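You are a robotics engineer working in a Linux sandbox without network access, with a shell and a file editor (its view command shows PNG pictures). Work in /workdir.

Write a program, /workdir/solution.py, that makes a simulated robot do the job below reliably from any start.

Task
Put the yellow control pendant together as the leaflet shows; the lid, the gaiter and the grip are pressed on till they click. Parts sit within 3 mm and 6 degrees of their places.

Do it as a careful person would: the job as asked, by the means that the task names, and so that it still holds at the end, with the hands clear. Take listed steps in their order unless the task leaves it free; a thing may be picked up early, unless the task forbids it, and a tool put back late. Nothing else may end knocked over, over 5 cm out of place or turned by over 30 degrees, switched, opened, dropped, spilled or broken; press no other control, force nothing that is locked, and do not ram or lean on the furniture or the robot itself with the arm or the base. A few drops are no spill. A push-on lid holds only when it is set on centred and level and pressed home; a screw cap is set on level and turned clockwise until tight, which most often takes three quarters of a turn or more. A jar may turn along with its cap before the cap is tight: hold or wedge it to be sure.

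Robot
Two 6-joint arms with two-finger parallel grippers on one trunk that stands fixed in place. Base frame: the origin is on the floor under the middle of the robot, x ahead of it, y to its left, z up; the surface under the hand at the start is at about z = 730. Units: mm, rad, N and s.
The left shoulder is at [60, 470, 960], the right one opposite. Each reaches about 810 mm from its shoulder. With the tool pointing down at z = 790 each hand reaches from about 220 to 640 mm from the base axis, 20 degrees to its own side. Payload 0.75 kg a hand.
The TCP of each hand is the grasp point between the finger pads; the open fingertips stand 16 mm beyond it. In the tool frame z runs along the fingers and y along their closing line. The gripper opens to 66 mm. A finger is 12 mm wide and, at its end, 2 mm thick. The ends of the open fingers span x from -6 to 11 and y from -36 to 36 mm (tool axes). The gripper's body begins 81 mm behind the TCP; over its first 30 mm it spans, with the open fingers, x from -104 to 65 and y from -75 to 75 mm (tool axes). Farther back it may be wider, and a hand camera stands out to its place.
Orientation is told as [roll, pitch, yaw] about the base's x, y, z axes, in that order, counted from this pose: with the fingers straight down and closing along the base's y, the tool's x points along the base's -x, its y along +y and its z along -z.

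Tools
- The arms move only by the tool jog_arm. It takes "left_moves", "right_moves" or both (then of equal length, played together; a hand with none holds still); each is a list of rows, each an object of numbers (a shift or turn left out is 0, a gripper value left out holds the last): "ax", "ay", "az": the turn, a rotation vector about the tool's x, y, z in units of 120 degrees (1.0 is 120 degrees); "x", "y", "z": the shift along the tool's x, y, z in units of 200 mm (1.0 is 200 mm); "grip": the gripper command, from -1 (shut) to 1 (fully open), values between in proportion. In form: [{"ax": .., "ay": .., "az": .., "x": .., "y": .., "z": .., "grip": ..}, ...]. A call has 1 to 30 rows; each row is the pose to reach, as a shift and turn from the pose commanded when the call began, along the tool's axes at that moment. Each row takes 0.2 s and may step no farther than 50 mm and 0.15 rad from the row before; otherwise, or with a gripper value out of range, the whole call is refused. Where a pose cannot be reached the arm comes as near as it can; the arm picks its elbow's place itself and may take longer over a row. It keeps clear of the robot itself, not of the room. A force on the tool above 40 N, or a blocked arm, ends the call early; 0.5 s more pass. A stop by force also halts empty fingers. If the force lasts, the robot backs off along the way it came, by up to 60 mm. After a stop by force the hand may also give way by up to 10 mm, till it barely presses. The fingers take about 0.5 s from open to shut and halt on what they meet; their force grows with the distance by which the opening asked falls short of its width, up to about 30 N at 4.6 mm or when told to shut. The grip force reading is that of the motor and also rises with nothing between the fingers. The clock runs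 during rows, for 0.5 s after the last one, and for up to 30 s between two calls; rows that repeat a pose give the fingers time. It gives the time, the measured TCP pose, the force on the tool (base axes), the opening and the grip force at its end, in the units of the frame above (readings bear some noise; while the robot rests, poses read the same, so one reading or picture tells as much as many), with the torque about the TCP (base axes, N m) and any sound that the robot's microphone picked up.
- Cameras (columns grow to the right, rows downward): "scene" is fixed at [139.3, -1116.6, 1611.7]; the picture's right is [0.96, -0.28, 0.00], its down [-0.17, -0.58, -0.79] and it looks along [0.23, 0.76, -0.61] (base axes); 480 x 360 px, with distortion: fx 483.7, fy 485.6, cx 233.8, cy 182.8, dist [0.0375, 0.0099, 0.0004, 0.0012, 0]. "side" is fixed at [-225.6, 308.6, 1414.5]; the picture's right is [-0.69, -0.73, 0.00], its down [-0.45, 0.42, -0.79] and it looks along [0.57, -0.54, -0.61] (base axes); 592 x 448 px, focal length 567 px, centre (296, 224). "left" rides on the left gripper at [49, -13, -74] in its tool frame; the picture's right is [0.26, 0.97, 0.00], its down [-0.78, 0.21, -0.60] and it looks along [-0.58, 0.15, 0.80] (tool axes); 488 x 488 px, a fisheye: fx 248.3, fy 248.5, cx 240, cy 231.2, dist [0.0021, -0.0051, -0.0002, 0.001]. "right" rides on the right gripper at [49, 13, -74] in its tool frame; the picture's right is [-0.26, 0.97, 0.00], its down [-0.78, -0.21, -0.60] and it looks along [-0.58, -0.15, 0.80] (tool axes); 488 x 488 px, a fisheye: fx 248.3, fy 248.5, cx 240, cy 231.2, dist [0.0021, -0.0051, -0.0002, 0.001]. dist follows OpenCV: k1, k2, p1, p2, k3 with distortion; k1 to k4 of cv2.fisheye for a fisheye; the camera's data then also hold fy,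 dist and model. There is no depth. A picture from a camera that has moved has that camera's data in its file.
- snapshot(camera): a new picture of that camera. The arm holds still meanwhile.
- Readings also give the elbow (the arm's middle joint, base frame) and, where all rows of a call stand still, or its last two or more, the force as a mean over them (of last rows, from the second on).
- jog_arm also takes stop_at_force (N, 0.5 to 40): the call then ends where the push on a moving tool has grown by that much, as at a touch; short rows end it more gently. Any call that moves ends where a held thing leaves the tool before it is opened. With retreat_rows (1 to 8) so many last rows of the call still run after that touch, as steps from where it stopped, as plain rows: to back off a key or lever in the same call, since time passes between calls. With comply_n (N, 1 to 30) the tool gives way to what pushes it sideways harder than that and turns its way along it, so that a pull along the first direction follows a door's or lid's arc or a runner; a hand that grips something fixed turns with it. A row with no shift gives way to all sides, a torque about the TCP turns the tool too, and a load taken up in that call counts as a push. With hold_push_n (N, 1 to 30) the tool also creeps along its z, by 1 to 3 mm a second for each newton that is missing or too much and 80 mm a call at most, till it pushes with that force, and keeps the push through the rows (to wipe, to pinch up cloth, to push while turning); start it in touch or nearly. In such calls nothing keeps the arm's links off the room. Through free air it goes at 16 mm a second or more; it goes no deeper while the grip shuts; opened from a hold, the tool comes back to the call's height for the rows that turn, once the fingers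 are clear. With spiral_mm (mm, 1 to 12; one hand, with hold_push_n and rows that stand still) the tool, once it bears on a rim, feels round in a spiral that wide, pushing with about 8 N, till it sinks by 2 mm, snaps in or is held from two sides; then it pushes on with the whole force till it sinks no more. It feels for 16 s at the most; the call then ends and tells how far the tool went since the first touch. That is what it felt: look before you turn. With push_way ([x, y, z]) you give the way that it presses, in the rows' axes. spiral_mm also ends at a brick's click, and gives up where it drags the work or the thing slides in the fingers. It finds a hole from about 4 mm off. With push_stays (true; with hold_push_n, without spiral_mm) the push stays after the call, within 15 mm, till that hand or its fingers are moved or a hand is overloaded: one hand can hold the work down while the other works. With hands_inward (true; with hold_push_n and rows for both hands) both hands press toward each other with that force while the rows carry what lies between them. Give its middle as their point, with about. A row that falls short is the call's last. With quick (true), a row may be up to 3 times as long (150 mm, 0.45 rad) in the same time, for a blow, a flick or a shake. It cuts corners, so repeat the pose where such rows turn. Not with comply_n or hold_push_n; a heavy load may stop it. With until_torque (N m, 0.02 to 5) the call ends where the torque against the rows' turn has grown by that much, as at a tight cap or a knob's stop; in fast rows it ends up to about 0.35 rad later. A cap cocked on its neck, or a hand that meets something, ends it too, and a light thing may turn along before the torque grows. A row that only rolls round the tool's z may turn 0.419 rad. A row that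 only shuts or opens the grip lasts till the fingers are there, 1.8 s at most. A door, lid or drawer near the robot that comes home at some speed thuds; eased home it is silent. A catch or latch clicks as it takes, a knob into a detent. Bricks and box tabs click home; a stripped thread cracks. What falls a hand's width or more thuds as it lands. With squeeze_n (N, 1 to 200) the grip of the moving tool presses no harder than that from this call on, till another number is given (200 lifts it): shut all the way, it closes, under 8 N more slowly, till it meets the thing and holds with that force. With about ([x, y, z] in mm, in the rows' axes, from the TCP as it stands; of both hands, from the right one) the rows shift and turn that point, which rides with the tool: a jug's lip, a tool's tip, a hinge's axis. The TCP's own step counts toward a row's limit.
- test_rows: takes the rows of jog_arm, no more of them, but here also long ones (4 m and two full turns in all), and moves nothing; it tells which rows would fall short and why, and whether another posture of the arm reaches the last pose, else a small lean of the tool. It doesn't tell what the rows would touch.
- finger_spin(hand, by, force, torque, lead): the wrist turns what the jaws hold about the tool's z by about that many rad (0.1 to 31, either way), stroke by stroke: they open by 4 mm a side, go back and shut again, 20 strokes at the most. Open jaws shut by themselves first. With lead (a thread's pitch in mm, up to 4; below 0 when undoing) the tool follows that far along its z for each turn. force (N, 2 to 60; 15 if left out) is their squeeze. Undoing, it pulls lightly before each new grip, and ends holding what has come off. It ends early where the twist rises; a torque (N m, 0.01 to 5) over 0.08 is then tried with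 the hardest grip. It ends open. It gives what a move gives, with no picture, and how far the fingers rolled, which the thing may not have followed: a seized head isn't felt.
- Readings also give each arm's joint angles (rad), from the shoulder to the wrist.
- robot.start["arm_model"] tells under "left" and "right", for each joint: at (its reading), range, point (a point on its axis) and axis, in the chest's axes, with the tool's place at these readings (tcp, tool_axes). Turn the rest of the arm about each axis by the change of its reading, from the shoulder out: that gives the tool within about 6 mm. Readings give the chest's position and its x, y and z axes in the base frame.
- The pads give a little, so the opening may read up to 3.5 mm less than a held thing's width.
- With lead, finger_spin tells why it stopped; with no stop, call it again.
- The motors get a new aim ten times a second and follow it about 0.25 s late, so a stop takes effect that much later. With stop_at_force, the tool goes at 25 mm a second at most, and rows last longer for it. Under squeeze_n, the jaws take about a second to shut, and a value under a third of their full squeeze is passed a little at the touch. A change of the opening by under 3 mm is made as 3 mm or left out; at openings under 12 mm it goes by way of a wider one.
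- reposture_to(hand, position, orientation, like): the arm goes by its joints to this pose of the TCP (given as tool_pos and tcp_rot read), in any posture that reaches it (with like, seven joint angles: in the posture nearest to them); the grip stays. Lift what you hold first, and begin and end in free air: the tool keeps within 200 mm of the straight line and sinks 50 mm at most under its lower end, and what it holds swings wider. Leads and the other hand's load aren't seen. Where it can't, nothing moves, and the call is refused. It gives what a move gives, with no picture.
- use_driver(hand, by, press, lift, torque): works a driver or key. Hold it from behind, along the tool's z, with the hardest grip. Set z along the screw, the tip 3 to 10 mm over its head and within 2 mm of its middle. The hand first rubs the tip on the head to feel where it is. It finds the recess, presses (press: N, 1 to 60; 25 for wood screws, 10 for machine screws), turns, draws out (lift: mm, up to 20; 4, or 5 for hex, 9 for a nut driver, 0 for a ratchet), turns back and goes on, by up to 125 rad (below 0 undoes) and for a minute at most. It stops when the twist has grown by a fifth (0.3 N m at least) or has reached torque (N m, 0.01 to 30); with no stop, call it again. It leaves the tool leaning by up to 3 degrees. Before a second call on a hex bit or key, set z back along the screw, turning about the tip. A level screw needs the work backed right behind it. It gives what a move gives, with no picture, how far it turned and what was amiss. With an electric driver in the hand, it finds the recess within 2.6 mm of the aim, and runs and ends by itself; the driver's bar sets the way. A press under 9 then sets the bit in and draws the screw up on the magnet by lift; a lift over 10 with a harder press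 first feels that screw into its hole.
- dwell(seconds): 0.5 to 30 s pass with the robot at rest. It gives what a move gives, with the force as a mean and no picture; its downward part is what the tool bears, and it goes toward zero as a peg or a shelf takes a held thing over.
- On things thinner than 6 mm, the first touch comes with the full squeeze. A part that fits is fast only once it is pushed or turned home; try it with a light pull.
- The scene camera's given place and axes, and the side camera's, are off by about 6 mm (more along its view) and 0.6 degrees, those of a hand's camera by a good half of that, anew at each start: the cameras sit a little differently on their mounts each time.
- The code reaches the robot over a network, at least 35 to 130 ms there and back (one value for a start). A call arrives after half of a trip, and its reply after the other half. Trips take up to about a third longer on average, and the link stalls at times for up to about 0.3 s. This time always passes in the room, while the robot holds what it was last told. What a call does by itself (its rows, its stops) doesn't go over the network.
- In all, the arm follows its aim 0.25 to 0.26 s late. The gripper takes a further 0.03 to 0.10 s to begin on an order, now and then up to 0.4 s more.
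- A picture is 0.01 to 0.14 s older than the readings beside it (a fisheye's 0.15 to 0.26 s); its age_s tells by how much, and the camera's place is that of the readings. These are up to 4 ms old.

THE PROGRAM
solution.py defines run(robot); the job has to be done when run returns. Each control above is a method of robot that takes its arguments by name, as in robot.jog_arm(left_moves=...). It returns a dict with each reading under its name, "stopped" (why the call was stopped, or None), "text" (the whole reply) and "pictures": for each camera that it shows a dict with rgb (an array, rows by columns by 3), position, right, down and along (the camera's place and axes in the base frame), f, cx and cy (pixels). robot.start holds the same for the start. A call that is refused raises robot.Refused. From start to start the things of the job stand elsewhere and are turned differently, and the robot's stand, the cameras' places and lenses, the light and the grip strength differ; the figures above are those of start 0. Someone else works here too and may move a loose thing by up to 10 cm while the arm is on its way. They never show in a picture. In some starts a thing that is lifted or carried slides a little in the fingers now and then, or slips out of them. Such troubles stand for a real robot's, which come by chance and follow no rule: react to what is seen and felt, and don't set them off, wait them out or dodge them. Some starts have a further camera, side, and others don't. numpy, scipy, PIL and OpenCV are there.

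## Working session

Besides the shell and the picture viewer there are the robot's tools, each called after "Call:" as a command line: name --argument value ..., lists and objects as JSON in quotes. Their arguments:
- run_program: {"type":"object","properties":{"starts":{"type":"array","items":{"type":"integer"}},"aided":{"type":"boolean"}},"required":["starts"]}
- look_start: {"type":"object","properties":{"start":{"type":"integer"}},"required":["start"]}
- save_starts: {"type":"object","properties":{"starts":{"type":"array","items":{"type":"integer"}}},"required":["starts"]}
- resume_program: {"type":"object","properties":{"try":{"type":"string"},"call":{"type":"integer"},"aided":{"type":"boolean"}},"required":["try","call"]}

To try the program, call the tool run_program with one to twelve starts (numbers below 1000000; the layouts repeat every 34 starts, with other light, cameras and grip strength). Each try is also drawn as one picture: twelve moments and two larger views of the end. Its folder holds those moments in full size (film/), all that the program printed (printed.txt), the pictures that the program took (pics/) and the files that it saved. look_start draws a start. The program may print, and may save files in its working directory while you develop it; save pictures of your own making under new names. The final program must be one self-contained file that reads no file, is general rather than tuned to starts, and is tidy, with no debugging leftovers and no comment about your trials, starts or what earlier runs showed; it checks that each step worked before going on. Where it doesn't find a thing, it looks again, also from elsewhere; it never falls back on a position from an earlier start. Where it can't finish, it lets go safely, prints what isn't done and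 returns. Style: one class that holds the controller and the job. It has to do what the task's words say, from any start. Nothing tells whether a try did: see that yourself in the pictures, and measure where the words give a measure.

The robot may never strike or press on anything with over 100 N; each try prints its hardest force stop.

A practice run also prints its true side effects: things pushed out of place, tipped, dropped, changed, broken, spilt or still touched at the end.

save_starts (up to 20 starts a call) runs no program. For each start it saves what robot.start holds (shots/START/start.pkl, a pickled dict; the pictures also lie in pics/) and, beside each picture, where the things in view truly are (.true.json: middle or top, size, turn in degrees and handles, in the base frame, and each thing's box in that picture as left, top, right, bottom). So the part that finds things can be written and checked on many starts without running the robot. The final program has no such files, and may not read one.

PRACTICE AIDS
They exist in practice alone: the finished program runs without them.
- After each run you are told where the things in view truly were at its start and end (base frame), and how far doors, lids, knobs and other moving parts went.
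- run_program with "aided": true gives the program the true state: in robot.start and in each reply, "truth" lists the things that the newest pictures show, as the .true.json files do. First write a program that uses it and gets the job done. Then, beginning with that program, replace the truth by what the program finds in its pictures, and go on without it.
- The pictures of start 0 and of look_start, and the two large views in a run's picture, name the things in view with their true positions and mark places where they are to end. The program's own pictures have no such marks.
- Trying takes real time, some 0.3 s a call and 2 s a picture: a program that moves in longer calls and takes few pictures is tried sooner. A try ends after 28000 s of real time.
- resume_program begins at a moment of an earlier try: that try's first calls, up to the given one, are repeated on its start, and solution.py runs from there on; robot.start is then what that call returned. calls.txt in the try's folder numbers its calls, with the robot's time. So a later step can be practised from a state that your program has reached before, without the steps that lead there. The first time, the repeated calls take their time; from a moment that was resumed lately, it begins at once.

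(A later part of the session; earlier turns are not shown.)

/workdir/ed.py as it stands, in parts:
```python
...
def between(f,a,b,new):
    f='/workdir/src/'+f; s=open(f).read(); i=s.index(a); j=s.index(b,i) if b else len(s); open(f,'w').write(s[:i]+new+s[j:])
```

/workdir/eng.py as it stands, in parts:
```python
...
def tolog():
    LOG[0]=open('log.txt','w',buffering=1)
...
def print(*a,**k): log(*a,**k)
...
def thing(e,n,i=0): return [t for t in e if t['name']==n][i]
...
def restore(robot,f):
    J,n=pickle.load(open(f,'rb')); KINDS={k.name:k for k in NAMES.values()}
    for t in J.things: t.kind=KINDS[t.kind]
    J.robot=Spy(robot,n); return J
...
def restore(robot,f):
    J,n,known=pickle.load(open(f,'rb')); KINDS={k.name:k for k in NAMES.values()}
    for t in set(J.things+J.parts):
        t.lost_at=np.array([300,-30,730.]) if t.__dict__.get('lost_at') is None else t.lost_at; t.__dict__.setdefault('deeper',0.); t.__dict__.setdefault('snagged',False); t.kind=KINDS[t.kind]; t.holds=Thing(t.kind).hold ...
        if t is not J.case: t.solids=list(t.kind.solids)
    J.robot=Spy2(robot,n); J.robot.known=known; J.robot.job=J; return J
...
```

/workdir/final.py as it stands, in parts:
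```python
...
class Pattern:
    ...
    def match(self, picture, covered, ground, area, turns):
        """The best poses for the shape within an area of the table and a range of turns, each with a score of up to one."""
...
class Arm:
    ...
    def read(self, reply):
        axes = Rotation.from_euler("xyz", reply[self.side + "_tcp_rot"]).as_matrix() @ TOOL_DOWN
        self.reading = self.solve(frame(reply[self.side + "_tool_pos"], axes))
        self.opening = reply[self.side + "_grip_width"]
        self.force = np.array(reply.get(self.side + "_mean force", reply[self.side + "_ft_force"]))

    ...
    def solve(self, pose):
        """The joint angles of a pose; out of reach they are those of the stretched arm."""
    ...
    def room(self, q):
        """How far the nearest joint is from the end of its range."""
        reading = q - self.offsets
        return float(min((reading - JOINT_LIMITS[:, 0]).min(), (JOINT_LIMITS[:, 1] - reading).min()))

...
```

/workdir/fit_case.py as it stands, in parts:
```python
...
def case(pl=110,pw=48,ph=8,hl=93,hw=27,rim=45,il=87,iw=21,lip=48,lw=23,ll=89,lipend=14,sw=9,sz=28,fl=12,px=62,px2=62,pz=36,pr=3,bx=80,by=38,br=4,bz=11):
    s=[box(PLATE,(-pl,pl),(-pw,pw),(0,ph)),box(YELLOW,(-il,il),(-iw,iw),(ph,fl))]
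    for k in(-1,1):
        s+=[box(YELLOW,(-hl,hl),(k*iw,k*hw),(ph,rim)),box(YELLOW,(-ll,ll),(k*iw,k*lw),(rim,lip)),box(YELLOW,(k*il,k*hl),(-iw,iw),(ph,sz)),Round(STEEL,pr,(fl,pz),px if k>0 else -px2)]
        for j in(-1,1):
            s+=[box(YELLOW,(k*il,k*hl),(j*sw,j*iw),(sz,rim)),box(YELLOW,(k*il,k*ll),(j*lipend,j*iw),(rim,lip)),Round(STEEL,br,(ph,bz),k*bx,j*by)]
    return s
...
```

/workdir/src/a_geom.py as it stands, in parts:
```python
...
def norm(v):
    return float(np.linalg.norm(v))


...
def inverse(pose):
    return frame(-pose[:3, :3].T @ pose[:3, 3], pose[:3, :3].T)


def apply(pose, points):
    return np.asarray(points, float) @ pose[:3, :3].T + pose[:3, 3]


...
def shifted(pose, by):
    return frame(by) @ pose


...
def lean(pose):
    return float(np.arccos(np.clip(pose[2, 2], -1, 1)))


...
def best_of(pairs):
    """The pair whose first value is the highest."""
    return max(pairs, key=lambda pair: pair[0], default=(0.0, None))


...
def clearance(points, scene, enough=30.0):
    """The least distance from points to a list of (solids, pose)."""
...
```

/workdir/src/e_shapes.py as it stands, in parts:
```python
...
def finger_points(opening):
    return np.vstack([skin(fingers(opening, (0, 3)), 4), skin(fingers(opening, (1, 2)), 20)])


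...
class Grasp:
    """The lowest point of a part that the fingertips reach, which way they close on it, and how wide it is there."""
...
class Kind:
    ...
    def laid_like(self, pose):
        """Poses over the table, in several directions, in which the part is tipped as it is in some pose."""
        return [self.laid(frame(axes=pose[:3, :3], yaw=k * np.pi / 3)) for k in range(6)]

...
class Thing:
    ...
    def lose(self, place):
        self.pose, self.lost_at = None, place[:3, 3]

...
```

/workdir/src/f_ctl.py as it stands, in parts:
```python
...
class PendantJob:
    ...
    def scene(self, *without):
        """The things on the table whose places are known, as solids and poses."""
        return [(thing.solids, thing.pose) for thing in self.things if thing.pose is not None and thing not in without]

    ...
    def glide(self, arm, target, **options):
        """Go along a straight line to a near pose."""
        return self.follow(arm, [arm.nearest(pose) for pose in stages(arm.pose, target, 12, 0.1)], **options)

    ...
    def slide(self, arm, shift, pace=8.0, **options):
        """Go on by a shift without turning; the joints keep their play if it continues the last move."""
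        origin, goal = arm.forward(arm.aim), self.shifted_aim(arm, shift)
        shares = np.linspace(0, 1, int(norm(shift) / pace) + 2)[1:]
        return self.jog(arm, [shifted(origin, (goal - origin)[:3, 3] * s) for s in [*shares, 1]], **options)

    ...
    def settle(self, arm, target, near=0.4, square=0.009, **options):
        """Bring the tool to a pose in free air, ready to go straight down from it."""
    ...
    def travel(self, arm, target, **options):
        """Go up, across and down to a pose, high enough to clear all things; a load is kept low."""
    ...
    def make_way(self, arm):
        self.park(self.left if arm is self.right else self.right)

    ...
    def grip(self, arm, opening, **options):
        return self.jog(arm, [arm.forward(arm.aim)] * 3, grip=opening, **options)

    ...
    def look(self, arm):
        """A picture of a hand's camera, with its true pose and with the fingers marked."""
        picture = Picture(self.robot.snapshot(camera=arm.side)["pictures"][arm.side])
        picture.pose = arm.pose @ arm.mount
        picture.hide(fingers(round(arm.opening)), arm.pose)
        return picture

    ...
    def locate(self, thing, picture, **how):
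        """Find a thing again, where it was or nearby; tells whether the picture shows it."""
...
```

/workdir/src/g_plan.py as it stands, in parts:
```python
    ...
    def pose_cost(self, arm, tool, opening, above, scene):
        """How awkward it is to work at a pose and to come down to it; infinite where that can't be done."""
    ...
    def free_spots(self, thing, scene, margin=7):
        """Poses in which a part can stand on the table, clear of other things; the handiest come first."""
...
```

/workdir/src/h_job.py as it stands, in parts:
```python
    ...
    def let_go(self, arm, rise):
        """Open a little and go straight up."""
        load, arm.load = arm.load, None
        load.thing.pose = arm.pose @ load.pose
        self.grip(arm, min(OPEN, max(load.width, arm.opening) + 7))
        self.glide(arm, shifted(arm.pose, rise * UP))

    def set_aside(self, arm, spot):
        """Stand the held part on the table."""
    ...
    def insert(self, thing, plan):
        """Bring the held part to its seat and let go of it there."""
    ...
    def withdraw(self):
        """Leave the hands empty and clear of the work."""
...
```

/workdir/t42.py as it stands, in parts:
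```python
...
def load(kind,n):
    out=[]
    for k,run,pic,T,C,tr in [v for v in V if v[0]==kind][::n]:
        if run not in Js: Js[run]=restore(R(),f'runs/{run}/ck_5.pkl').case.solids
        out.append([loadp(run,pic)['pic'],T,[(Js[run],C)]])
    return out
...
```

Call:
run_program --starts '[238,239,240,241,242,243,244,245,246,247,248,249]' --aided true

```text
start 238: the program ran to its end; ended at 1406 s after 738 calls; force stops 0; side effects: none; picture: runs/049_start238/film.png
truly, at the start (base frame, mm): pendant case middle [457.0, -210.0, 754.0], turned -91.0 degrees; slot grommet middle [482.0, -45.0, 739.0], turned 117.0 degrees; damper ring middle [422.0, -397.0, 736.0], turned 44.0 degrees; slot grommet middle [324.0, -331.0, 739.0], turned -62.0 degrees; damper ring middle [335.0, -393.0, 736.0], turned 25.0 degrees; joystick board middle [613.0, 96.0, 771.0], turned -99.0 degrees; rubber keypad middle [557.0, -278.0, 744.0], turned 163.0 degrees; lid gasket middle [545.0, 58.0, 744.0], turned -93.0 degrees; clamp collar middle [305.0, -183.0, 734.0], turned -87.0 degrees; pendant lid middle [341.0, 84.0, 738.0], turned -71.0 degrees; stick gaiter middle [503.0, -376.0, 747.0], turned 86.0 degrees; stick grip middle [372.0, -192.0, 743.0], turned 31.0 degrees; wooden board rest middle [507.0, 60.0, 736.0], turned -93.0 degrees
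truly, at the end (base frame, mm): pendant case middle [457.0, -210.0, 754.0], turned -91.0 degrees; slot grommet middle [459.0, -119.0, 765.0], turned 89.0 degrees; damper ring middle [458.0, -147.0, 752.0], turned -83.0 degrees; slot grommet middle [455.0, -300.0, 765.0], turned -91.0 degrees; damper ring middle [456.0, -272.0, 752.0], turned -34.0 degrees; joystick board middle [457.0, -209.0, 795.0], turned -92.0 degrees; rubber keypad middle [458.0, -184.0, 774.0], turned -92.0 degrees; lid gasket middle [457.0, -209.0, 776.0], turned -91.0 degrees; clamp collar middle [456.0, -245.0, 791.0], turned 173.0 degrees; pendant lid middle [457.0, -210.0, 779.0], turned -91.0 degrees; stick gaiter middle [456.0, -245.0, 800.0], turned 64.0 degrees; stick grip middle [456.0, -244.0, 832.0], turned -102.0 degrees; wooden board rest middle [505.0, 60.0, 736.0], turned -94.0 degrees; pendant leaflet middle [746.0, -259.0, 863.0], turned -82.0 degrees
truly, parts that move: stapler arm turns from 0 (shut) to 9 (open) degrees: -0 at the start, -0 to -0 on the way, -0 at the end
[269.0] the damper ring slipped out of the fingers
[393.7] the damper ring slipped out of the fingers
The pendant is put together. cpu 171

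start 239: the program ran to its end; ended at 1493 s after 737 calls; force stops 0; side effects: none; picture: runs/049_start239/film.png
truly, at the start (base frame, mm): pendant case middle [422.0, -137.0, 754.0], turned -88.0 degrees; slot grommet middle [538.0, -35.0, 739.0], turned -10.0 degrees; damper ring middle [467.0, -326.0, 736.0], turned 80.0 degrees; slot grommet middle [344.0, -366.0, 739.0], turned -177.0 degrees; damper ring middle [546.0, -383.0, 736.0], turned -89.0 degrees; joystick board middle [383.0, 105.0, 778.0], turned 113.0 degrees; rubber keypad middle [472.0, -463.0, 744.0], turned 76.0 degrees; lid gasket middle [509.0, 106.0, 744.0], turned -82.0 degrees; clamp collar middle [322.0, -99.0, 734.0], turned 81.0 degrees; pendant lid middle [230.0, 62.0, 738.0], turned -91.0 degrees; stick gaiter middle [526.0, -201.0, 747.0], turned -99.0 degrees; stick grip middle [247.0, -153.0, 743.0], turned 177.0 degrees; wooden board rest middle [471.0, 101.0, 736.0], turned -82.0 degrees; pendant leaflet middle [668.0, -138.0, 863.0], turned -90.0 degrees
truly, at the end (base frame, mm): pendant case middle [420.0, -137.0, 754.0], turned -87.0 degrees; slot grommet middle [424.0, -227.0, 765.0], turned 93.0 degrees; damper ring middle [423.0, -199.0, 752.0], turned 152.0 degrees; slot grommet middle [416.0, -48.0, 765.0], turned -87.0 degrees; damper ring middle [417.0, -75.0, 752.0], turned 25.0 degrees; joystick board middle [402.0, -138.0, 795.0], turned -87.0 degrees; rubber keypad middle [411.0, -112.0, 776.0], turned 93.0 degrees; lid gasket middle [410.0, -148.0, 783.0], turned -93.0 degrees; clamp collar middle [322.0, -99.0, 734.0], turned 81.0 degrees; pendant lid middle [412.0, -139.0, 796.0], turned -86.0 degrees; stick gaiter middle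 [526.0, -201.0, 747.0], turned -99.0 degrees; stick grip middle [247.0, -153.0, 743.0], turned 177.0 degrees; wooden board rest middle [469.0, 101.0, 736.0], turned -82.0 degrees; pendant leaflet middle [668.0, -138.0, 863.0], turned -90.0 degrees
[910.8] the gasket slipped out of the fingers
[1022.4] the fingers got no good hold of the gasket
[1051.7] the fingers got no good hold of the gasket
[1078.3] the fingers got no good hold of the gasket
[1104.4] the fingers got no good hold of the gasket
[1266.5] the lid slipped out of the fingers
[1361.3] the lid was not found
[1485.9] the lid was not found cpu 213

start 240: the program ran to its end; ended at 1457 s after 673 calls; force stops 1, the hardest at 41 N; side effects: none; picture: runs/049_start240/film.png
truly, at the start (base frame, mm): pendant case middle [520.0, -110.0, 754.0], turned -90.0 degrees; slot grommet middle [612.0, -73.0, 739.0], turned -49.0 degrees; damper ring middle [651.0, -321.0, 736.0], turned -82.0 degrees; slot grommet middle [359.0, -303.0, 739.0], turned -10.0 degrees; damper ring middle [670.0, -241.0, 736.0], turned 45.0 degrees; joystick board middle [497.0, 220.0, 778.0], turned 75.0 degrees; rubber keypad middle [540.0, -267.0, 744.0], turned 120.0 degrees; lid gasket middle [570.0, 138.0, 744.0], turned -108.0 degrees; clamp collar middle [361.0, -59.0, 734.0], turned 62.0 degrees; pendant lid middle [330.0, 95.0, 738.0], turned -92.0 degrees; stick gaiter middle [499.0, -431.0, 747.0], turned 147.0 degrees; stick grip middle [569.0, -460.0, 743.0], turned 162.0 degrees; wooden board rest middle [533.0, 149.0, 736.0], turned -108.0 degrees
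truly, at the end (base frame, mm): pendant case middle [520.0, -110.0, 754.0], turned -90.0 degrees; slot grommet middle [523.0, -36.0, 753.0], turned -96.0 degrees; damper ring middle [508.0, -53.0, 753.0], turned -99.0 degrees; slot grommet middle [511.0, -188.0, 753.0], turned 11.0 degrees; damper ring middle [520.0, -172.0, 752.0], turned 154.0 degrees; joystick board middle [497.0, 220.0, 778.0], turned 75.0 degrees; rubber keypad middle [540.0, -267.0, 744.0], turned 120.0 degrees; lid gasket middle [570.0, 138.0, 744.0], turned -108.0 degrees; clamp collar middle [361.0, -59.0, 734.0], turned 62.0 degrees; pendant lid middle [330.0, 95.0, 738.0], turned -92.0 degrees; stick gaiter middle [499.0, -431.0, 747.0], turned 147.0 degrees; stick grip middle [569.0, -460.0, 743.0], turned 162.0 degrees; wooden board rest middle [533.0, 149.0, 736.0], turned -108.0 degrees
[149.9] the slot grommet is out of reach
[170.9] the slot grommet is out of reach
[229.0] the fingers got no good hold of the slot grommet
[266.6] the fingers got no good hold of the slot grommet
[290.1] the slot grommet is out of reach
[310.1] the slot grommet is out of reach
[356.1] the slot grommet is out of reach
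[377.2] the slot grommet is out of reach
[398.2] the slot grommet is out of reach
[419.7] the slot gr cpu 195

start 241: the program ran to its end; ended at 1307 s after 700 calls; force stops 0; side effects: none; picture: runs/049_start241/film.png
truly, at the start (base frame, mm): pendant case middle [397.0, -133.0, 754.0], turned 79.0 degrees; slot grommet middle [232.0, -75.0, 739.0], turned 63.0 degrees; damper ring middle [543.0, -108.0, 736.0], turned -109.0 degrees; slot grommet middle [370.0, -303.0, 739.0], turned 173.0 degrees; damper ring middle [249.0, -380.0, 736.0], turned -106.0 degrees; joystick board middle [408.0, 211.0, 780.0], turned 90.0 degrees; rubber keypad middle [499.0, -441.0, 744.0], turned 5.0 degrees; lid gasket middle [477.0, 165.0, 744.0], turned -88.0 degrees; clamp collar middle [273.0, -214.0, 734.0], turned -78.0 degrees; pendant lid middle [263.0, 131.0, 738.0], turned -69.0 degrees; stick gaiter middle [507.0, -233.0, 747.0], turned 98.0 degrees; stick grip middle [456.0, -361.0, 743.0], turned 155.0 degrees; wooden board rest middle [439.0, 163.0, 736.0], turned -88.0 degrees; pendant leaflet middle [708.0, -39.0, 863.0], turned -103.0 degrees
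truly, at the end (base frame, mm): pendant case middle [397.0, -133.0, 754.0], turned 79.0 degrees; slot grommet middle [380.0, -222.0, 765.0], turned -102.0 degrees; damper ring middle [409.0, -72.0, 752.0], turned -134.0 degrees; slot grommet middle [414.0, -45.0, 765.0], turned -101.0 degrees; damper ring middle [385.0, -194.0, 752.0], turned -123.0 degrees; joystick board middle [397.0, -133.0, 795.0], turned 79.0 degrees; rubber keypad middle [393.0, -157.0, 774.0], turned 79.0 degrees; lid gasket middle [397.0, -133.0, 776.0], turned -101.0 degrees; clamp collar middle [403.0, -100.0, 791.0], turned -112.0 degrees; pendant lid middle [397.0, -133.0, 779.0], turned 79.0 degrees; stick gaiter middle [404.0, -99.0, 800.0], turned -48.0 degrees; stick grip middle [404.0, -99.0, 832.0], turned 165.0 degrees; wooden board rest middle [438.0, 163.0, 736.0], turned -88.0 degrees
The pendant is put together. cpu 146

start 242: the program ran to its end; ended at 1855 s after 954 calls; force stops 0; side effects: none; picture: runs/049_start242/film.png
truly, at the start (base frame, mm): pendant case middle [449.0, -123.0, 754.0], turned 113.0 degrees; slot grommet middle [247.0, -259.0, 739.0], turned 48.0 degrees; damper ring middle [306.0, -55.0, 736.0], turned 170.0 degrees; slot grommet middle [409.0, -381.0, 739.0], turned 22.0 degrees; damper ring middle [509.0, -398.0, 736.0], turned -25.0 degrees; joystick board middle [476.0, 271.0, 773.0], turned -96.0 degrees; rubber keypad middle [397.0, -326.0, 744.0], turned -170.0 degrees; lid gasket middle [508.0, 151.0, 744.0], turned -115.0 degrees; clamp collar middle [333.0, -407.0, 734.0], turned -60.0 degrees; pendant lid middle [267.0, 94.0, 738.0], turned -94.0 degrees; stick gaiter middle [530.0, -313.0, 747.0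], turned 83.0 degrees; stick grip middle [310.0, -98.0, 743.0], turned 42.0 degrees; wooden board rest middle [473.0, 167.0, 736.0], turned -115.0 degrees; pendant leaflet middle [689.0, -212.0, 863.0], turned -86.0 degrees
truly, at the end (base frame, mm): pendant case middle [448.0, -124.0, 754.0], turned 113.0 degrees; slot grommet middle [413.0, -41.0, 765.0], turned -67.0 degrees; damper ring middle [424.0, -66.0, 752.0], turned 79.0 degrees; slot grommet middle [483.0, -207.0, 765.0], turned 112.0 degrees; damper ring middle [472.0, -181.0, 752.0], turned 75.0 degrees; joystick board middle [448.0, -123.0, 795.0], turned 113.0 degrees; rubber keypad middle [458.0, -146.0, 774.0], turned 113.0 degrees; lid gasket middle [448.0, -124.0, 776.0], turned -67.0 degrees; clamp collar middle [434.0, -92.0, 791.0], turned -79.0 degrees; pendant lid middle [448.0, -124.0, 779.0], turned 113.0 degrees; stick gaiter middle [435.0, -91.0, 800.0], turned 65.0 degrees; stick grip middle [435.0, -91.0, 832.0], turned -45.0 degrees; wooden board rest middle [472.0, 168.0, 736.0], turned -115.0 degrees; pendant leaflet middle [689.0, -212.0, 863.0], turned -86.0 degrees
[1204.4] the lid slipped out of the fingers
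[1341.8] the gaiter slipped out of the fingers
The pendant is put together. cpu 230

start 243: the program ran to its end; ended at 1113 s after 449 calls; force stops 1, the hardest at 40 N; side effects: none; picture: runs/049_start243/film.png
truly, at the start (base frame, mm): pendant case middle [425.0, -109.0, 754.0], turned -84.0 degrees; slot grommet middle [248.0, -89.0, 739.0], turned -80.0 degrees; damper ring middle [530.0, -32.0, 736.0], turned 19.0 degrees; slot grommet middle [535.0, -402.0, 739.0], turned 159.0 degrees; damper ring middle [458.0, -336.0, 736.0], turned 106.0 degrees; joystick board middle [418.0, 246.0, 775.0], turned -110.0 degrees; rubber keypad middle [484.0, -285.0, 744.0], turned 82.0 degrees; lid gasket middle [491.0, 156.0, 744.0], turned -95.0 degrees; clamp collar middle [287.0, -282.0, 734.0], turned -159.0 degrees; pendant lid middle [272.0, 114.0, 738.0], turned -101.0 degrees; stick gaiter middle [281.0, -378.0, 747.0], turned 31.0 degrees; stick grip middle [361.0, -328.0, 743.0], turned -24.0 degrees; wooden board rest middle [453.0, 159.0, 736.0], turned -95.0 degrees
truly, at the end (base frame, mm): pendant case middle [424.0, -109.0, 754.0], turned -83.0 degrees; slot grommet middle [430.0, -183.0, 753.0], turned 90.0 degrees; damper ring middle [301.0, -31.0, 737.0], turned 2.0 degrees; slot grommet middle [413.0, -36.0, 753.0], turned 171.0 degrees; damper ring middle [429.0, -52.0, 752.0], turned 166.0 degrees; joystick board middle [418.0, 246.0, 775.0], turned -110.0 degrees; rubber keypad middle [484.0, -285.0, 744.0], turned 82.0 degrees; lid gasket middle [491.0, 156.0, 744.0], turned -95.0 degrees; clamp collar middle [287.0, -282.0, 734.0], turned -159.0 degrees; pendant lid middle [272.0, 114.0, 738.0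], turned -101.0 degrees; stick gaiter middle [281.0, -378.0, 747.0], turned 31.0 degrees; stick grip middle [361.0, -328.0, 743.0], turned -24.0 degrees; wooden board rest middle [453.0, 159.0, 736.0], turned -95.0 degrees; pendant leaflet middle [674.0, -130.0, 863.0], turned -87.0 degrees
CRASH  1808, in put_down
    return load.thing.lose(load.thing.pose)
           ~~~~~~~~~~~~~~~^^^^^^^^^^^^^^^^^
  File "/workdir/_all.py", line 962, in lose
    self.pose, self.lost_at = None, place[:3, 3]
                                    ~~~~~^^^^^^^
TypeError: 'NoneType' object is not subscriptable

[150.7] the slot grommet is out of reach
[174.8] the slot grommet is out of reach
[197.6] the slot grommet is out of reach
[221.7] the slot grommet is out of reach
[276.8] the slot grommet is out of reach
[298.9] the slot grommet is out of reach
[320.5] the slot grommet is out of reach
[342.1] the slot grommet is out of reach
[657.0] the damper ring slipped out of the fingers
[700.6] the fingers got no good hold of t cpu 196

start 244: the program ran to its end; ended at 1861 s after 854 calls; force stops 1, the hardest at 40 N; side effects: none; picture: runs/049_start244/film.png
truly, at the start (base frame, mm): pendant case middle [431.0, -195.0, 754.0], turned 85.0 degrees; slot grommet middle [250.0, -368.0, 739.0], turned 121.0 degrees; damper ring middle [400.0, -361.0, 736.0], turned -55.0 degrees; slot grommet middle [222.0, -207.0, 739.0], turned 16.0 degrees; damper ring middle [265.0, -162.0, 736.0], turned 91.0 degrees; joystick board middle [357.0, 89.0, 779.0], turned -103.0 degrees; rubber keypad middle [461.0, -394.0, 744.0], turned 45.0 degrees; lid gasket middle [438.0, 70.0, 744.0], turned -103.0 degrees; clamp collar middle [203.0, -116.0, 734.0], turned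 163.0 degrees; pendant lid middle [273.0, 95.0, 738.0], turned 91.0 degrees; stick gaiter middle [324.0, -142.0, 747.0], turned 133.0 degrees; stick grip middle [237.0, -318.0, 743.0], turned -26.0 degrees; wooden board rest middle [401.0, 79.0, 736.0], turned -103.0 degrees
truly, at the end (base frame, mm): pendant case middle [432.0, -213.0, 754.0], turned 84.0 degrees; slot grommet middle [425.0, -291.0, 755.0], turned 84.0 degrees; damper ring middle [438.0, -151.0, 752.0], turned -28.0 degrees; slot grommet middle [435.0, -136.0, 755.0], turned -84.0 degrees; damper ring middle [425.0, -274.0, 752.0], turned 152.0 degrees; joystick board middle [357.0, 89.0, 779.0], turned -103.0 degrees; rubber keypad middle [461.0, -394.0, 744.0], turned 45.0 degrees; lid gasket middle [438.0, 70.0, 744.0], turned -103.0 degrees; clamp collar middle [203.0, -116.0, 734.0], turned 163.0 degrees; pendant lid middle [273.0, 95.0, 738.0], turned 91.0 degrees; stick gaiter middle [324.0, -142.0, 747.0], turned 133.0 degrees; stick grip middle [237.0, -318.0, 743.0], turned -26.0 degrees; wooden board rest middle [401.0, 79.0, 736.0], turned -103.0 degrees; pendant leaflet middle [660.0, -205.0, 863.0], turned -76.0 degrees
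[137.5] the slot grommet is out of reach
[165.0] the slot grommet is out of reach
[192.5] the slot grommet is out of reach
[219.1] the slot grommet is out of reach
[331.4] the slot grommet is out of reach
[379.0] the slot grommet is out of reach
[411.9] the slot grommet is out of reach
[444.4] the slot grommet is out of reach
[908.2] the fingers got no good hold of the damper ring
[925.3] the fingers got no good hold cpu 290

start 245: the program ran to its end; ended at 1419 s after 767 calls; force stops 0; side effects: none; picture: runs/049_start245/film.png
truly, at the start (base frame, mm): pendant case middle [429.0, -76.0, 754.0], turned -4.0 degrees; slot grommet middle [350.0, -382.0, 739.0], turned -72.0 degrees; damper ring middle [449.0, -186.0, 736.0], turned 13.0 degrees; slot grommet middle [407.0, -417.0, 739.0], turned -112.0 degrees; damper ring middle [558.0, -213.0, 736.0], turned 148.0 degrees; joystick board middle [420.0, 123.0, 779.0], turned -97.0 degrees; rubber keypad middle [296.0, -266.0, 744.0], turned 75.0 degrees; lid gasket middle [503.0, 113.0, 744.0], turned -97.0 degrees; clamp collar middle [472.0, -402.0, 734.0], turned -170.0 degrees; pendant lid middle [309.0, 120.0, 738.0], turned -83.0 degrees; stick gaiter middle [511.0, -289.0, 747.0], turned 4.0 degrees; stick grip middle [501.0, -169.0, 743.0], turned -29.0 degrees; wooden board rest middle [465.0, 118.0, 736.0], turned -97.0 degrees
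truly, at the end (base frame, mm): pendant case middle [429.0, -76.0, 754.0], turned -4.0 degrees; slot grommet middle [339.0, -70.0, 765.0], turned -4.0 degrees; damper ring middle [491.0, -80.0, 752.0], turned -176.0 degrees; slot grommet middle [519.0, -83.0, 765.0], turned 175.0 degrees; damper ring middle [367.0, -71.0, 752.0], turned 69.0 degrees; joystick board middle [429.0, -76.0, 795.0], turned -4.0 degrees; rubber keypad middle [404.0, -74.0, 774.0], turned -4.0 degrees; lid gasket middle [429.0, -76.0, 776.0], turned -4.0 degrees; clamp collar middle [464.0, -78.0, 791.0], turned 99.0 degrees; pendant lid middle [429.0, -76.0, 779.0], turned -4.0 degrees; stick gaiter middle [464.0, -79.0, 800.0], turned -102.0 degrees; stick grip middle [464.0, -78.0, 832.0], turned -179.0 degrees; wooden board rest middle [464.0, 119.0, 736.0], turned -97.0 degrees
[1170.2] the fingers got no good hold of the gaiter
The pendant is put together. cpu 165

start 246: the program ran to its end; ended at 1560 s after 821 calls; force stops 0; side effects: none; picture: runs/049_start246/film.png
truly, at the start (base frame, mm): pendant case middle [482.0, -182.0, 754.0], turned -91.0 degrees; slot grommet middle [578.0, -265.0, 739.0], turned -47.0 degrees; damper ring middle [335.0, -304.0, 736.0], turned 8.0 degrees; slot grommet middle [286.0, -390.0, 739.0], turned -132.0 degrees; damper ring middle [601.0, -417.0, 736.0], turned 58.0 degrees; joystick board middle [475.0, 192.0, 775.0], turned -102.0 degrees; rubber keypad middle [379.0, -386.0, 744.0], turned -90.0 degrees; lid gasket middle [566.0, 107.0, 744.0], turned -89.0 degrees; clamp collar middle [309.0, -68.0, 734.0], turned -158.0 degrees; pendant lid middle [373.0, 94.0, 738.0], turned -95.0 degrees; stick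 gaiter middle [318.0, -199.0, 747.0], turned 102.0 degrees; stick grip middle [275.0, 26.0, 743.0], turned 114.0 degrees; wooden board rest middle [528.0, 107.0, 736.0], turned -89.0 degrees
truly, at the end (base frame, mm): pendant case middle [482.0, -182.0, 754.0], turned -91.0 degrees; slot grommet middle [484.0, -91.0, 765.0], turned 89.0 degrees; damper ring middle [481.0, -243.0, 752.0], turned -37.0 degrees; slot grommet middle [481.0, -271.0, 765.0], turned 89.0 degrees; damper ring middle [483.0, -119.0, 752.0], turned 73.0 degrees; joystick board middle [482.0, -182.0, 795.0], turned -91.0 degrees; rubber keypad middle [483.0, -157.0, 774.0], turned 89.0 degrees; lid gasket middle [482.0, -181.0, 776.0], turned 89.0 degrees; clamp collar middle [482.0, -216.0, 791.0], turned -150.0 degrees; pendant lid middle [482.0, -182.0, 779.0], turned -91.0 degrees; stick gaiter middle [482.0, -217.0, 800.0], turned -7.0 degrees; stick grip middle [482.0, -217.0, 832.0], turned 64.0 degrees; wooden board rest middle [527.0, 107.0, 736.0], turned -89.0 degrees
truly, parts that move: stapler arm turns from 0 (shut) to 9 (open) degrees: -0 at the start, -0 to -0 on the way, -0 at the end
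[136.2] the slot grommet slipped out of the fingers
[1063.1] the gaiter slipped out of the fingers
[1338.1] the grip slipped out of the fingers
[1459.5] the grip slipped out of the fingers
The pendant is put together. cpu 187

start 247: the program ran to its end; ended at 1387 s after 741 calls; force stops 0; side effects: none; picture: runs/049_start247/film.png
truly, at the start (base frame, mm): pendant case middle [420.0, -120.0, 754.0], turned -93.0 degrees; slot grommet middle [305.0, -92.0, 739.0], turned 56.0 degrees; damper ring middle [305.0, -226.0, 736.0], turned -5.0 degrees; slot grommet middle [420.0, -288.0, 739.0], turned 146.0 degrees; damper ring middle [532.0, -398.0, 736.0], turned -166.0 degrees; joystick board middle [400.0, 126.0, 779.0], turned -76.0 degrees; rubber keypad middle [412.0, -348.0, 744.0], turned -92.0 degrees; lid gasket middle [508.0, 139.0, 744.0], turned -88.0 degrees; clamp collar middle [256.0, -299.0, 734.0], turned 2.0 degrees; pendant lid middle [269.0, 81.0, 738.0], turned -102.0 degrees; stick gaiter middle [506.0, -297.0, 747.0], turned -117.0 degrees; stick grip middle [279.0, -152.0, 743.0], turned 17.0 degrees; wooden board rest middle [470.0, 138.0, 736.0], turned -88.0 degrees; pendant leaflet middle [672.0, -84.0, 863.0], turned -89.0 degrees
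truly, at the end (base frame, mm): pendant case middle [420.0, -120.0, 754.0], turned -93.0 degrees; slot grommet middle [424.0, -30.0, 765.0], turned -93.0 degrees; damper ring middle [422.0, -58.0, 752.0], turned -43.0 degrees; slot grommet middle [416.0, -210.0, 765.0], turned -93.0 degrees; damper ring middle [417.0, -182.0, 752.0], turned -88.0 degrees; joystick board middle [420.0, -120.0, 795.0], turned -93.0 degrees; rubber keypad middle [421.0, -96.0, 774.0], turned -93.0 degrees; lid gasket middle [420.0, -120.0, 776.0], turned 87.0 degrees; clamp collar middle [418.0, -156.0, 791.0], turned -93.0 degrees; pendant lid middle [420.0, -120.0, 779.0], turned -93.0 degrees; stick gaiter middle [418.0, -155.0, 800.0], turned 13.0 degrees; stick grip middle [418.0, -155.0, 832.0], turned 118.0 degrees; wooden board rest middle [470.0, 138.0, 736.0], turned -88.0 degrees; pendant leaflet middle [672.0, -84.0, 863.0], turned -89.0 degrees
The pendant is put together. cpu 142

start 248: the program ran to its end; ended at 865 s after 385 calls; force stops 0; side effects: none; picture: runs/049_start248/film.png
truly, at the start (base frame, mm): pendant case middle [496.0, -129.0, 754.0], turned -87.0 degrees; slot grommet middle [491.0, -416.0, 739.0], turned 8.0 degrees; damper ring middle [599.0, -253.0, 736.0], turned -11.0 degrees; slot grommet middle [353.0, -221.0, 739.0], turned 49.0 degrees; damper ring middle [429.0, -342.0, 736.0], turned 112.0 degrees; joystick board middle [555.0, 231.0, 776.0], turned 69.0 degrees; rubber keypad middle [568.0, -380.0, 744.0], turned 6.0 degrees; lid gasket middle [655.0, 165.0, 744.0], turned -83.0 degrees; clamp collar middle [374.0, -145.0, 734.0], turned 104.0 degrees; pendant lid middle [366.0, 126.0, 738.0],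 turned 65.0 degrees; stick gaiter middle [442.0, -286.0, 747.0], turned -168.0 degrees; stick grip middle [417.0, -394.0, 743.0], turned -29.0 degrees; pendant leaflet middle [779.0, -212.0, 863.0], turned -98.0 degrees
truly, at the end (base frame, mm): pendant case middle [496.0, -129.0, 754.0], turned -87.0 degrees; slot grommet middle [502.0, -209.0, 755.0], turned 93.0 degrees; damper ring middle [499.0, -191.0, 752.0], turned -126.0 degrees; slot grommet middle [493.0, -57.0, 755.0], turned -72.0 degrees; damper ring middle [429.0, -342.0, 736.0], turned 112.0 degrees; joystick board middle [555.0, 231.0, 776.0], turned 69.0 degrees; rubber keypad middle [568.0, -380.0, 744.0], turned 6.0 degrees; lid gasket middle [655.0, 165.0, 744.0], turned -83.0 degrees; clamp collar middle [374.0, -145.0, 734.0], turned 104.0 degrees; pendant lid middle [366.0, 126.0, 738.0], turned 65.0 degrees; stick gaiter middle [442.0, -286.0, 747.0], turned -168.0 degrees; stick grip middle [417.0, -394.0, 743.0], turned -29.0 degrees; wooden board rest middle [617.0, 160.0, 736.0], turned -83.0 degrees
[199.6] the fingers got no good hold of the slot grommet
[238.6] the fingers got no good hold of the slot grommet
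[277.6] the fingers got no good hold of the slot grommet
[304.6] the fingers got no good hold of the slot grommet
[392.7] the slot grommet is out of reach
[416.3] the slot grommet is out of reach
[441.0] the slot grommet is out of reach
[465.8] the slot grommet is out of reach
[465.8] the seat of the damp cpu 157

start 249: the program ran to its end; ended at 1333 s after 604 calls; force stops 9, the hardest at 50 N; side effects: none; picture: runs/049_start249/film.png
truly, at the start (base frame, mm): pendant case middle [452.0, -188.0, 754.0], turned -91.0 degrees; slot grommet middle [360.0, -189.0, 739.0], turned 47.0 degrees; damper ring middle [612.0, -239.0, 736.0], turned -137.0 degrees; slot grommet middle [551.0, -371.0, 739.0], turned -113.0 degrees; damper ring middle [480.0, -24.0, 736.0], turned -105.0 degrees; joystick board middle [471.0, 75.0, 779.0], turned -100.0 degrees; rubber keypad middle [583.0, -89.0, 744.0], turned 22.0 degrees; lid gasket middle [553.0, 60.0, 744.0], turned -100.0 degrees; clamp collar middle [309.0, -100.0, 734.0], turned 20.0 degrees; pendant lid middle [325.0, 115.0, 738.0], turned -87.0 degrees; stick gaiter middle [335.0, -450.0, 747.0], turned -114.0 degrees; stick grip middle [328.0, -362.0, 743.0], turned -15.0 degrees; wooden board rest middle [516.0, 67.0, 736.0], turned -100.0 degrees; pendant leaflet middle [752.0, -158.0, 863.0], turned -87.0 degrees
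truly, at the end (base frame, mm): pendant case middle [449.0, -189.0, 754.0], turned -89.0 degrees; slot grommet middle [449.0, -265.0, 755.0], turned 97.0 degrees; damper ring middle [301.0, -26.0, 737.0], turned -77.0 degrees; slot grommet middle [447.0, -111.0, 753.0], turned -170.0 degrees; damper ring middle [460.0, -129.0, 753.0], turned 116.0 degrees; joystick board middle [471.0, 75.0, 779.0], turned -100.0 degrees; rubber keypad middle [583.0, -89.0, 744.0], turned 22.0 degrees; lid gasket middle [553.0, 60.0, 744.0], turned -100.0 degrees; clamp collar middle [309.0, -100.0, 734.0], turned 20.0 degrees; pendant lid middle [325.0, 115.0, 738.0], turned -87.0 degrees; stick gaiter middle [335.0, -450.0, 747.0], turned -114.0 degrees; stick grip middle [328.0, -362.0, 743.0], turned -15.0 degrees; wooden board rest middle [516.0, 67.0, 736.0], turned -100.0 degrees
CRASH  1808, in put_down
    return load.thing.lose(load.thing.pose)
           ~~~~~~~~~~~~~~~^^^^^^^^^^^^^^^^^
  File "/workdir/_all.py", line 962, in lose
    self.pose, self.lost_at = None, place[:3, 3]
                                    ~~~~~^^^^^^^
TypeError: 'NoneType' object is not subscriptable

[181.1] the fingers got no good hold of the slot grommet
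[367.2] the slot grommet is out of reach
[388.7] the slot grommet is out of reach
[410.6] the slot grommet is out of reach
[433.5] the slot grommet is out of reach
[478.9] the slot grommet is out of reach
[505.6] the slot grommet is out of reach
[532.5] the slot grommet is out of reach
[579.2] the slot grommet is out of reach
[909.0] the damper ring lies askew
 cpu 225
```

```bash
cd /workdir && python - <<'E'
from ed import *
between('h_job.py','        kind, held = load.thing.kind, arm.pose @ load.pose','    @staticmethod\n    def over_seat','''        thing, held = load.thing, arm.pose @ load.pose
        rests = thing.kind.turns if lean(held) < 0.9 else thing.kind.laid_like(held)
        poses = [spot @ rest for spot in islice(self.free_spots(thing, scene), 80) for rest in rests]
        ease, pose = best_of((-self.pose_cost(arm, pose @ inverse(load.pose), load.width + 6, 25, scene), pose) for pose in poses)
        if pose is not None and ease > -np.inf:
            self.set_aside(arm, pose)
        else:
            self.slide(arm, (TABLE_HEIGHT - apply(held, thing.kind.points)[:, 2].min()) * UP, stop_at_force=15)
            self.let_go(arm, thing.kind.height + 15)
        return thing.lose(arm.pose)

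''')
E
grep "CHECKPOINT 0" runs/049_start247/log.txt
cat > solution.py <<'E'
import sys; sys.path.insert(0,'/workdir')
from eng import *
def run(robot):
    tolog(); J=restore(robot,'/workdir/runs/049_start247/ck_0.pkl'); a=J.right; C=J.case.pose
    def tool(x,y,z,h): return C@Grasp((x,y,z),h,10).pose(0)
    def best(x,y,z,hs): return max((tool(x,y,z,h) for h in hs),key=lambda T:a.room(a.solve(T)))
    J.make_way(a)
    for hs,y,w in [(ACROSS,0,26),(ACROSS,0,30),(ACROSS,0,34),(ACROSS,0,37),(ALONG,13,8),(ALONG,-13,8),(ALONG,10,8),(ALONG,-10,8)]:
        T=best(0,y,52,hs)
        J.travel(a,shifted(T,25*UP)); J.grip(a,w); J.locate(J.case,J.look(a)); C=J.case.pose; T=best(0,y,52,hs); J.settle(a,T)
        print('== opening',a.opening,'y',y,'tool x in case',(inverse(C)@T)[:3,0])
        for k in range(30):
            J.slide(a,-1.5*UP); P=apply(inverse(C)@a.pose,FINGERTIP)
            if norm(a.force)>2.5 or k%6==0: print(P,C[:3,:3].T@a.force,a.opening,'model',round(clearance(apply(a.pose,finger_points(round(a.opening))),J.scene()),1))
            if a.force[2]>6 or P[2]<20: break
        J.glide(a,shifted(T,15*UP))
    J.withdraw()
E
```

```text
CHECKPOINT 0 call 45
```

Call:
resume_program --try "049_start247" --call 45 --aided true

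```text
start 247: the program ran to its end; ended at 391 s after 207 calls; force stops 0; side effects: none; picture: runs/050_start247/film.png
truly, at the start (base frame, mm): pendant case middle [420.0, -120.0, 754.0], turned -93.0 degrees; slot grommet middle [305.0, -92.0, 739.0], turned 56.0 degrees; damper ring middle [305.0, -226.0, 736.0], turned -5.0 degrees; slot grommet middle [420.0, -288.0, 739.0], turned 146.0 degrees; damper ring middle [532.0, -398.0, 736.0], turned -166.0 degrees; joystick board middle [400.0, 126.0, 779.0], turned -76.0 degrees; rubber keypad middle [412.0, -348.0, 744.0], turned -92.0 degrees; lid gasket middle [508.0, 139.0, 744.0], turned -88.0 degrees; clamp collar middle [256.0, -299.0, 734.0], turned 2.0 degrees; pendant lid middle [269.0, 81.0, 738.0], turned -102.0 degrees; stick gaiter middle [506.0, -297.0, 747.0], turned -117.0 degrees; stick grip middle [279.0, -152.0, 743.0], turned 17.0 degrees; wooden board rest middle [470.0, 138.0, 736.0], turned -88.0 degrees; pendant leaflet middle [672.0, -84.0, 863.0], turned -89.0 degrees
truly, at the end (base frame, mm): pendant case middle [420.0, -120.0, 754.0], turned -93.0 degrees; slot grommet middle [305.0, -92.0, 739.0], turned 56.0 degrees; damper ring middle [305.0, -226.0, 736.0], turned -5.0 degrees; slot grommet middle [420.0, -288.0, 739.0], turned 146.0 degrees; damper ring middle [532.0, -398.0, 736.0], turned -166.0 degrees; joystick board middle [400.0, 126.0, 779.0], turned -76.0 degrees; rubber keypad middle [412.0, -348.0, 744.0], turned -92.0 degrees; lid gasket middle [508.0, 139.0, 744.0], turned -88.0 degrees; clamp collar middle [256.0, -299.0, 734.0], turned 2.0 degrees; pendant lid middle [269.0, 81.0, 738.0], turned -102.0 degrees; stick gaiter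 middle [506.0, -297.0, 747.0], turned -117.0 degrees; stick grip middle [279.0, -152.0, 743.0], turned 17.0 degrees; wooden board rest middle [470.0, 138.0, 736.0], turned -88.0 degrees; pendant leaflet middle [672.0, -84.0, 863.0], turned -89.0 degrees
```

```bash
cd /workdir && cat runs/050*/log.txt | grep -v -E "^   pic|travel|locate|WIDTH" | sed -E 's/ +/ /g; s/([0-9]\.[0-9])[0-9]+/\1/g' | cut -c1-120
```

```text
== opening 26.1 y 0 tool x in case [-1. -0. 0.]
[ 0.2 -0.1 50.7] [ 0. -0.0 1.5 ] 26.1 model 5.8
[ 0.8 -1. 40.6] [-0.8 0.6 1.1 ] 26.1 model 2.7
[ 0.6 -1.2 35.0] [0.2 1.1 2.5 ] 25.8 model 0.3
[ 0.6 -0.9 34.5] [0.0 0.2 3.5 ] 25.8 model 0.4
[ 0.8 -0.7 33.2] [ 1.0 -0.3 4.7 ] 25.8 model 0.4
[ 0.5 -0.0 32.6] [0.3 1.1 3.6 ] 25.8 model 1.0
[ 0.2 0.2 31.7] [0.8 0.9 4.9 ] 25.8 model 0.3
[-0.1 0.3 31.3] [0.8 0.0 7.1 ] 25.5 model 0.2
== opening 29.9 y 0 tool x in case [-1. 0. 0.]
[ 0.5 0.1 49.9] [-0.2 -0.0 1. ] 29.9 model 4.1
[ 0.5 -0.2 40.5] [-0.5 0.1 1.4 ] 29.9 model 2.0
[ 0.1 0.1 36. ] [ 1.8 -0.9 4.6] 29.6 model 0.6
[ 0.0 0.1 35.9 ] [ 0.8 -0.7 6.4] 29.6 model 0.6
== opening 33.9 y 0 tool x in case [-1. 0. 0.]
[ 1.0 -0.2 49.5] [-0.2 -0.5 -0.2 ] 33.9 model 2.1
[ 0.6 -0.4 42.0] [ 1.2 -0.0 3.1 ] 33.9 model 0.7
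[ 0.4 -0.3 41.3] [0.7 0.3 4.3 ] 33.9 model 0.0
[ 0.2 0.1 40.5] [ 0.4 -0.4 5.2 ] 33.6 model 0.2
[-0.1 0.1 40.2] [1.6 0.6 6.6 ] 33.3 model 0.6
== opening 37.1 y 0 tool x in case [-1. 0. 0.]
[ 0.9 -1.1 49.6] [-0. 0.1 1.6 ] 37.1 model 2.2
[ 0.4 -0.9 46.3] [1.5 0.6 5.2 ] 36.8 model -0.1
[ 0.4 -0.8 46.3] [2.2 0.6 6.0] 37.1 model -0.0
== opening 8.1 y 13 tool x in case [-0. 1. -0.]
[-0.3 12.7 51.1] [0.4 0.2 0.6 ] 8.1 model 4.4
[ 0.0 12.0 41.2] [-0.8 0.3 1.9 ] 8.1 model 1.1
[ 0.7 11.1 31.7] [ 0.5 -1.2 1.3] 8.1 model -0.4
[-1.1 10.9 28.7] [-0.2 -0.8 2.7 ] 8.1 model -0.2
[-1.6 10.0 24.9] [ 0.1 -1.4 2.6] 8.1 model -0.4
[-1.6 9.9 23.6] [-0.6 -0.0 1.3 ] 8.1 model -0.3
[-2.2 9.1 20.7] [ 0.1 -1.1 2.2] 8.1 model -0.7
[-2.3 8.9 19.4] [-0.1 -1.4 2.4] 8.1 model -0.5
== opening 8.1 y -13 tool x in case [-0. 1. -0.]
[ 0.1 -13.1 50.1 ] [-0.4 0.0 0.6 ] 8.1 model 2.7
[ 0.2 -13.7 42.2 ] [0.4 0.4 1. ] 8.1 model -0.4
[ 0.2 -13.8 36.6] [ 1.8 -1.2 4.8] 8.1 model -0.6
[ 0.2 -13.7 36.5] [ 1.9 -1.3 8.8] 8.1 model -0.5
== opening 8.1 y 10 tool x in case [-0. 1. -0.]
[-0.0 11.3 51.1] [-0.0 0.3 0.6 ] 8.1 model 4.4
[-0.1 10.9 42.4] [-0.6 -0.0 1.9 ] 8.1 model 2.1
[-0.8 11.0 33.0] [ 0.3 -0.3 1. ] 8.1 model 0.1
[-0.4 9.6 23.9] [0.5 0.0 0.8 ] 8.1 model -0.6
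== opening 8.1 y -10 tool x in case [-0. 1. -0.]
[ -0.1 -10.1 50.9] [ 0.2 -0.2 -0. ] 8.1 model 3.5
[ -0.7 -11.2 41.9] [0.2 0.0 1.6 ] 8.1 model 2.0
[ -0.7 -11.1 32.7] [-0.3 -0.3 1.2 ] 8.1 model 2.2
[ -0.8 -11.1 29.8] [1.2 0.1 2.3 ] 8.1 model 0.9
[ -1.1 -10.7 28.5] [0.7 0.6 4.1 ] 8.1 model 1.3
[ -1.1 -10.4 27.9] [1.2 0.5 3.5 ] 8.1 model 1.6
[ -1.0 -10.1 26.6] [ 1.6 -0.1 2.8] 8.1 model 1.0
[-1.2 -9.8 26.1] [ 0.4 -0.1 6.1 ] 7.8 model 0.8
```

```bash
cd /workdir && cat > t46.py <<'E'
import glob,re,collections
C=collections.Counter(); seen=set(); runs=0
for f in sorted(glob.glob('runs/0[2-9]*/log.txt')):
    L=open(f).read().splitlines(); t0=None; ph='?'
    for i,l in enumerate(L):
        m=re.match(r'\[([\d.]+)\] (\w+)',l)
        if not m: continue
        t=float(m[1]); w=m[2]
        if w=='closed': t0=t; ph='lift'
        elif w=='PLAN': seat=l.rstrip().endswith('None')
        elif w=='travel' and t0: ph='travel'
        elif w=='locate' and 'case' in l: ph='over'
        elif w=='load' and ph=='travel': ph='over' if seat else 'aside'
        elif w in('lined','down','step','wiggle'): ph='lower'
        elif w=='SLIP' and t0:
            k=l.split('SLIP ')[1].split(' [')[0]; print(f.split('/')[1][:12],k[:8],ph,'%.0f'%(t-t0),end=' | '); C[ph]+=1
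print(); print(C)
E
python t46.py
```

```text
029_start105 gasket over 8 | 031_start107 slot gro travel 4 | 031_start108 slot gro travel 5 | 031_start110 joystick lift 2 | 033_start114 gaiter lower 41 | 035_start119 gasket lift 2 | 035_start119 gasket lift 2 | 035_start119 gasket lift 2 | 035_start119 gasket lift 3 | 035_start120 gasket travel 4 | 035_start120 gasket travel 14 | 035_start120 gasket travel 4 | 035_start120 lid travel 5 | 035_start120 gaiter lower 238 | 038_start132 gasket lower 32 | 039_start136 collar travel 4 | 039_start136 collar travel 3 | 039_start138 lid lift 2 | 039_start153 lid travel 4 | 040_start183 joystick travel 5 | 046_start210 gasket lift 2 | 047_start216 gasket travel 3 | 047_start218 slot gro travel 3 | 047_start218 gaiter travel 8 | 047_start221 gasket travel 8 | 047_start221 lid over 25 | 047_start225 damper r over 19 | 048_start225 damper r travel 4 | 049_start238 damper r lift 2 | 049_start238 damper r travel 4 | 049_start239 gasket travel 4 | 049_start239 lid over 22 | 049_start240 damper r travel 4 | 049_start240 damper r travel 4 | 049_start242 lid travel 4 | 049_start242 gaiter travel 4 | 049_start243 damper r lift 2 | 049_start246 slot gro travel 11 | 049_start246 gaiter lift 1 | 049_start246 grip aside 13 | 049_start246 grip travel 4 | 049_start249 damper r lift 2 | 
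Counter({'travel': 23, 'lift': 11, 'over': 4, 'lower': 3, 'aside': 1})
```

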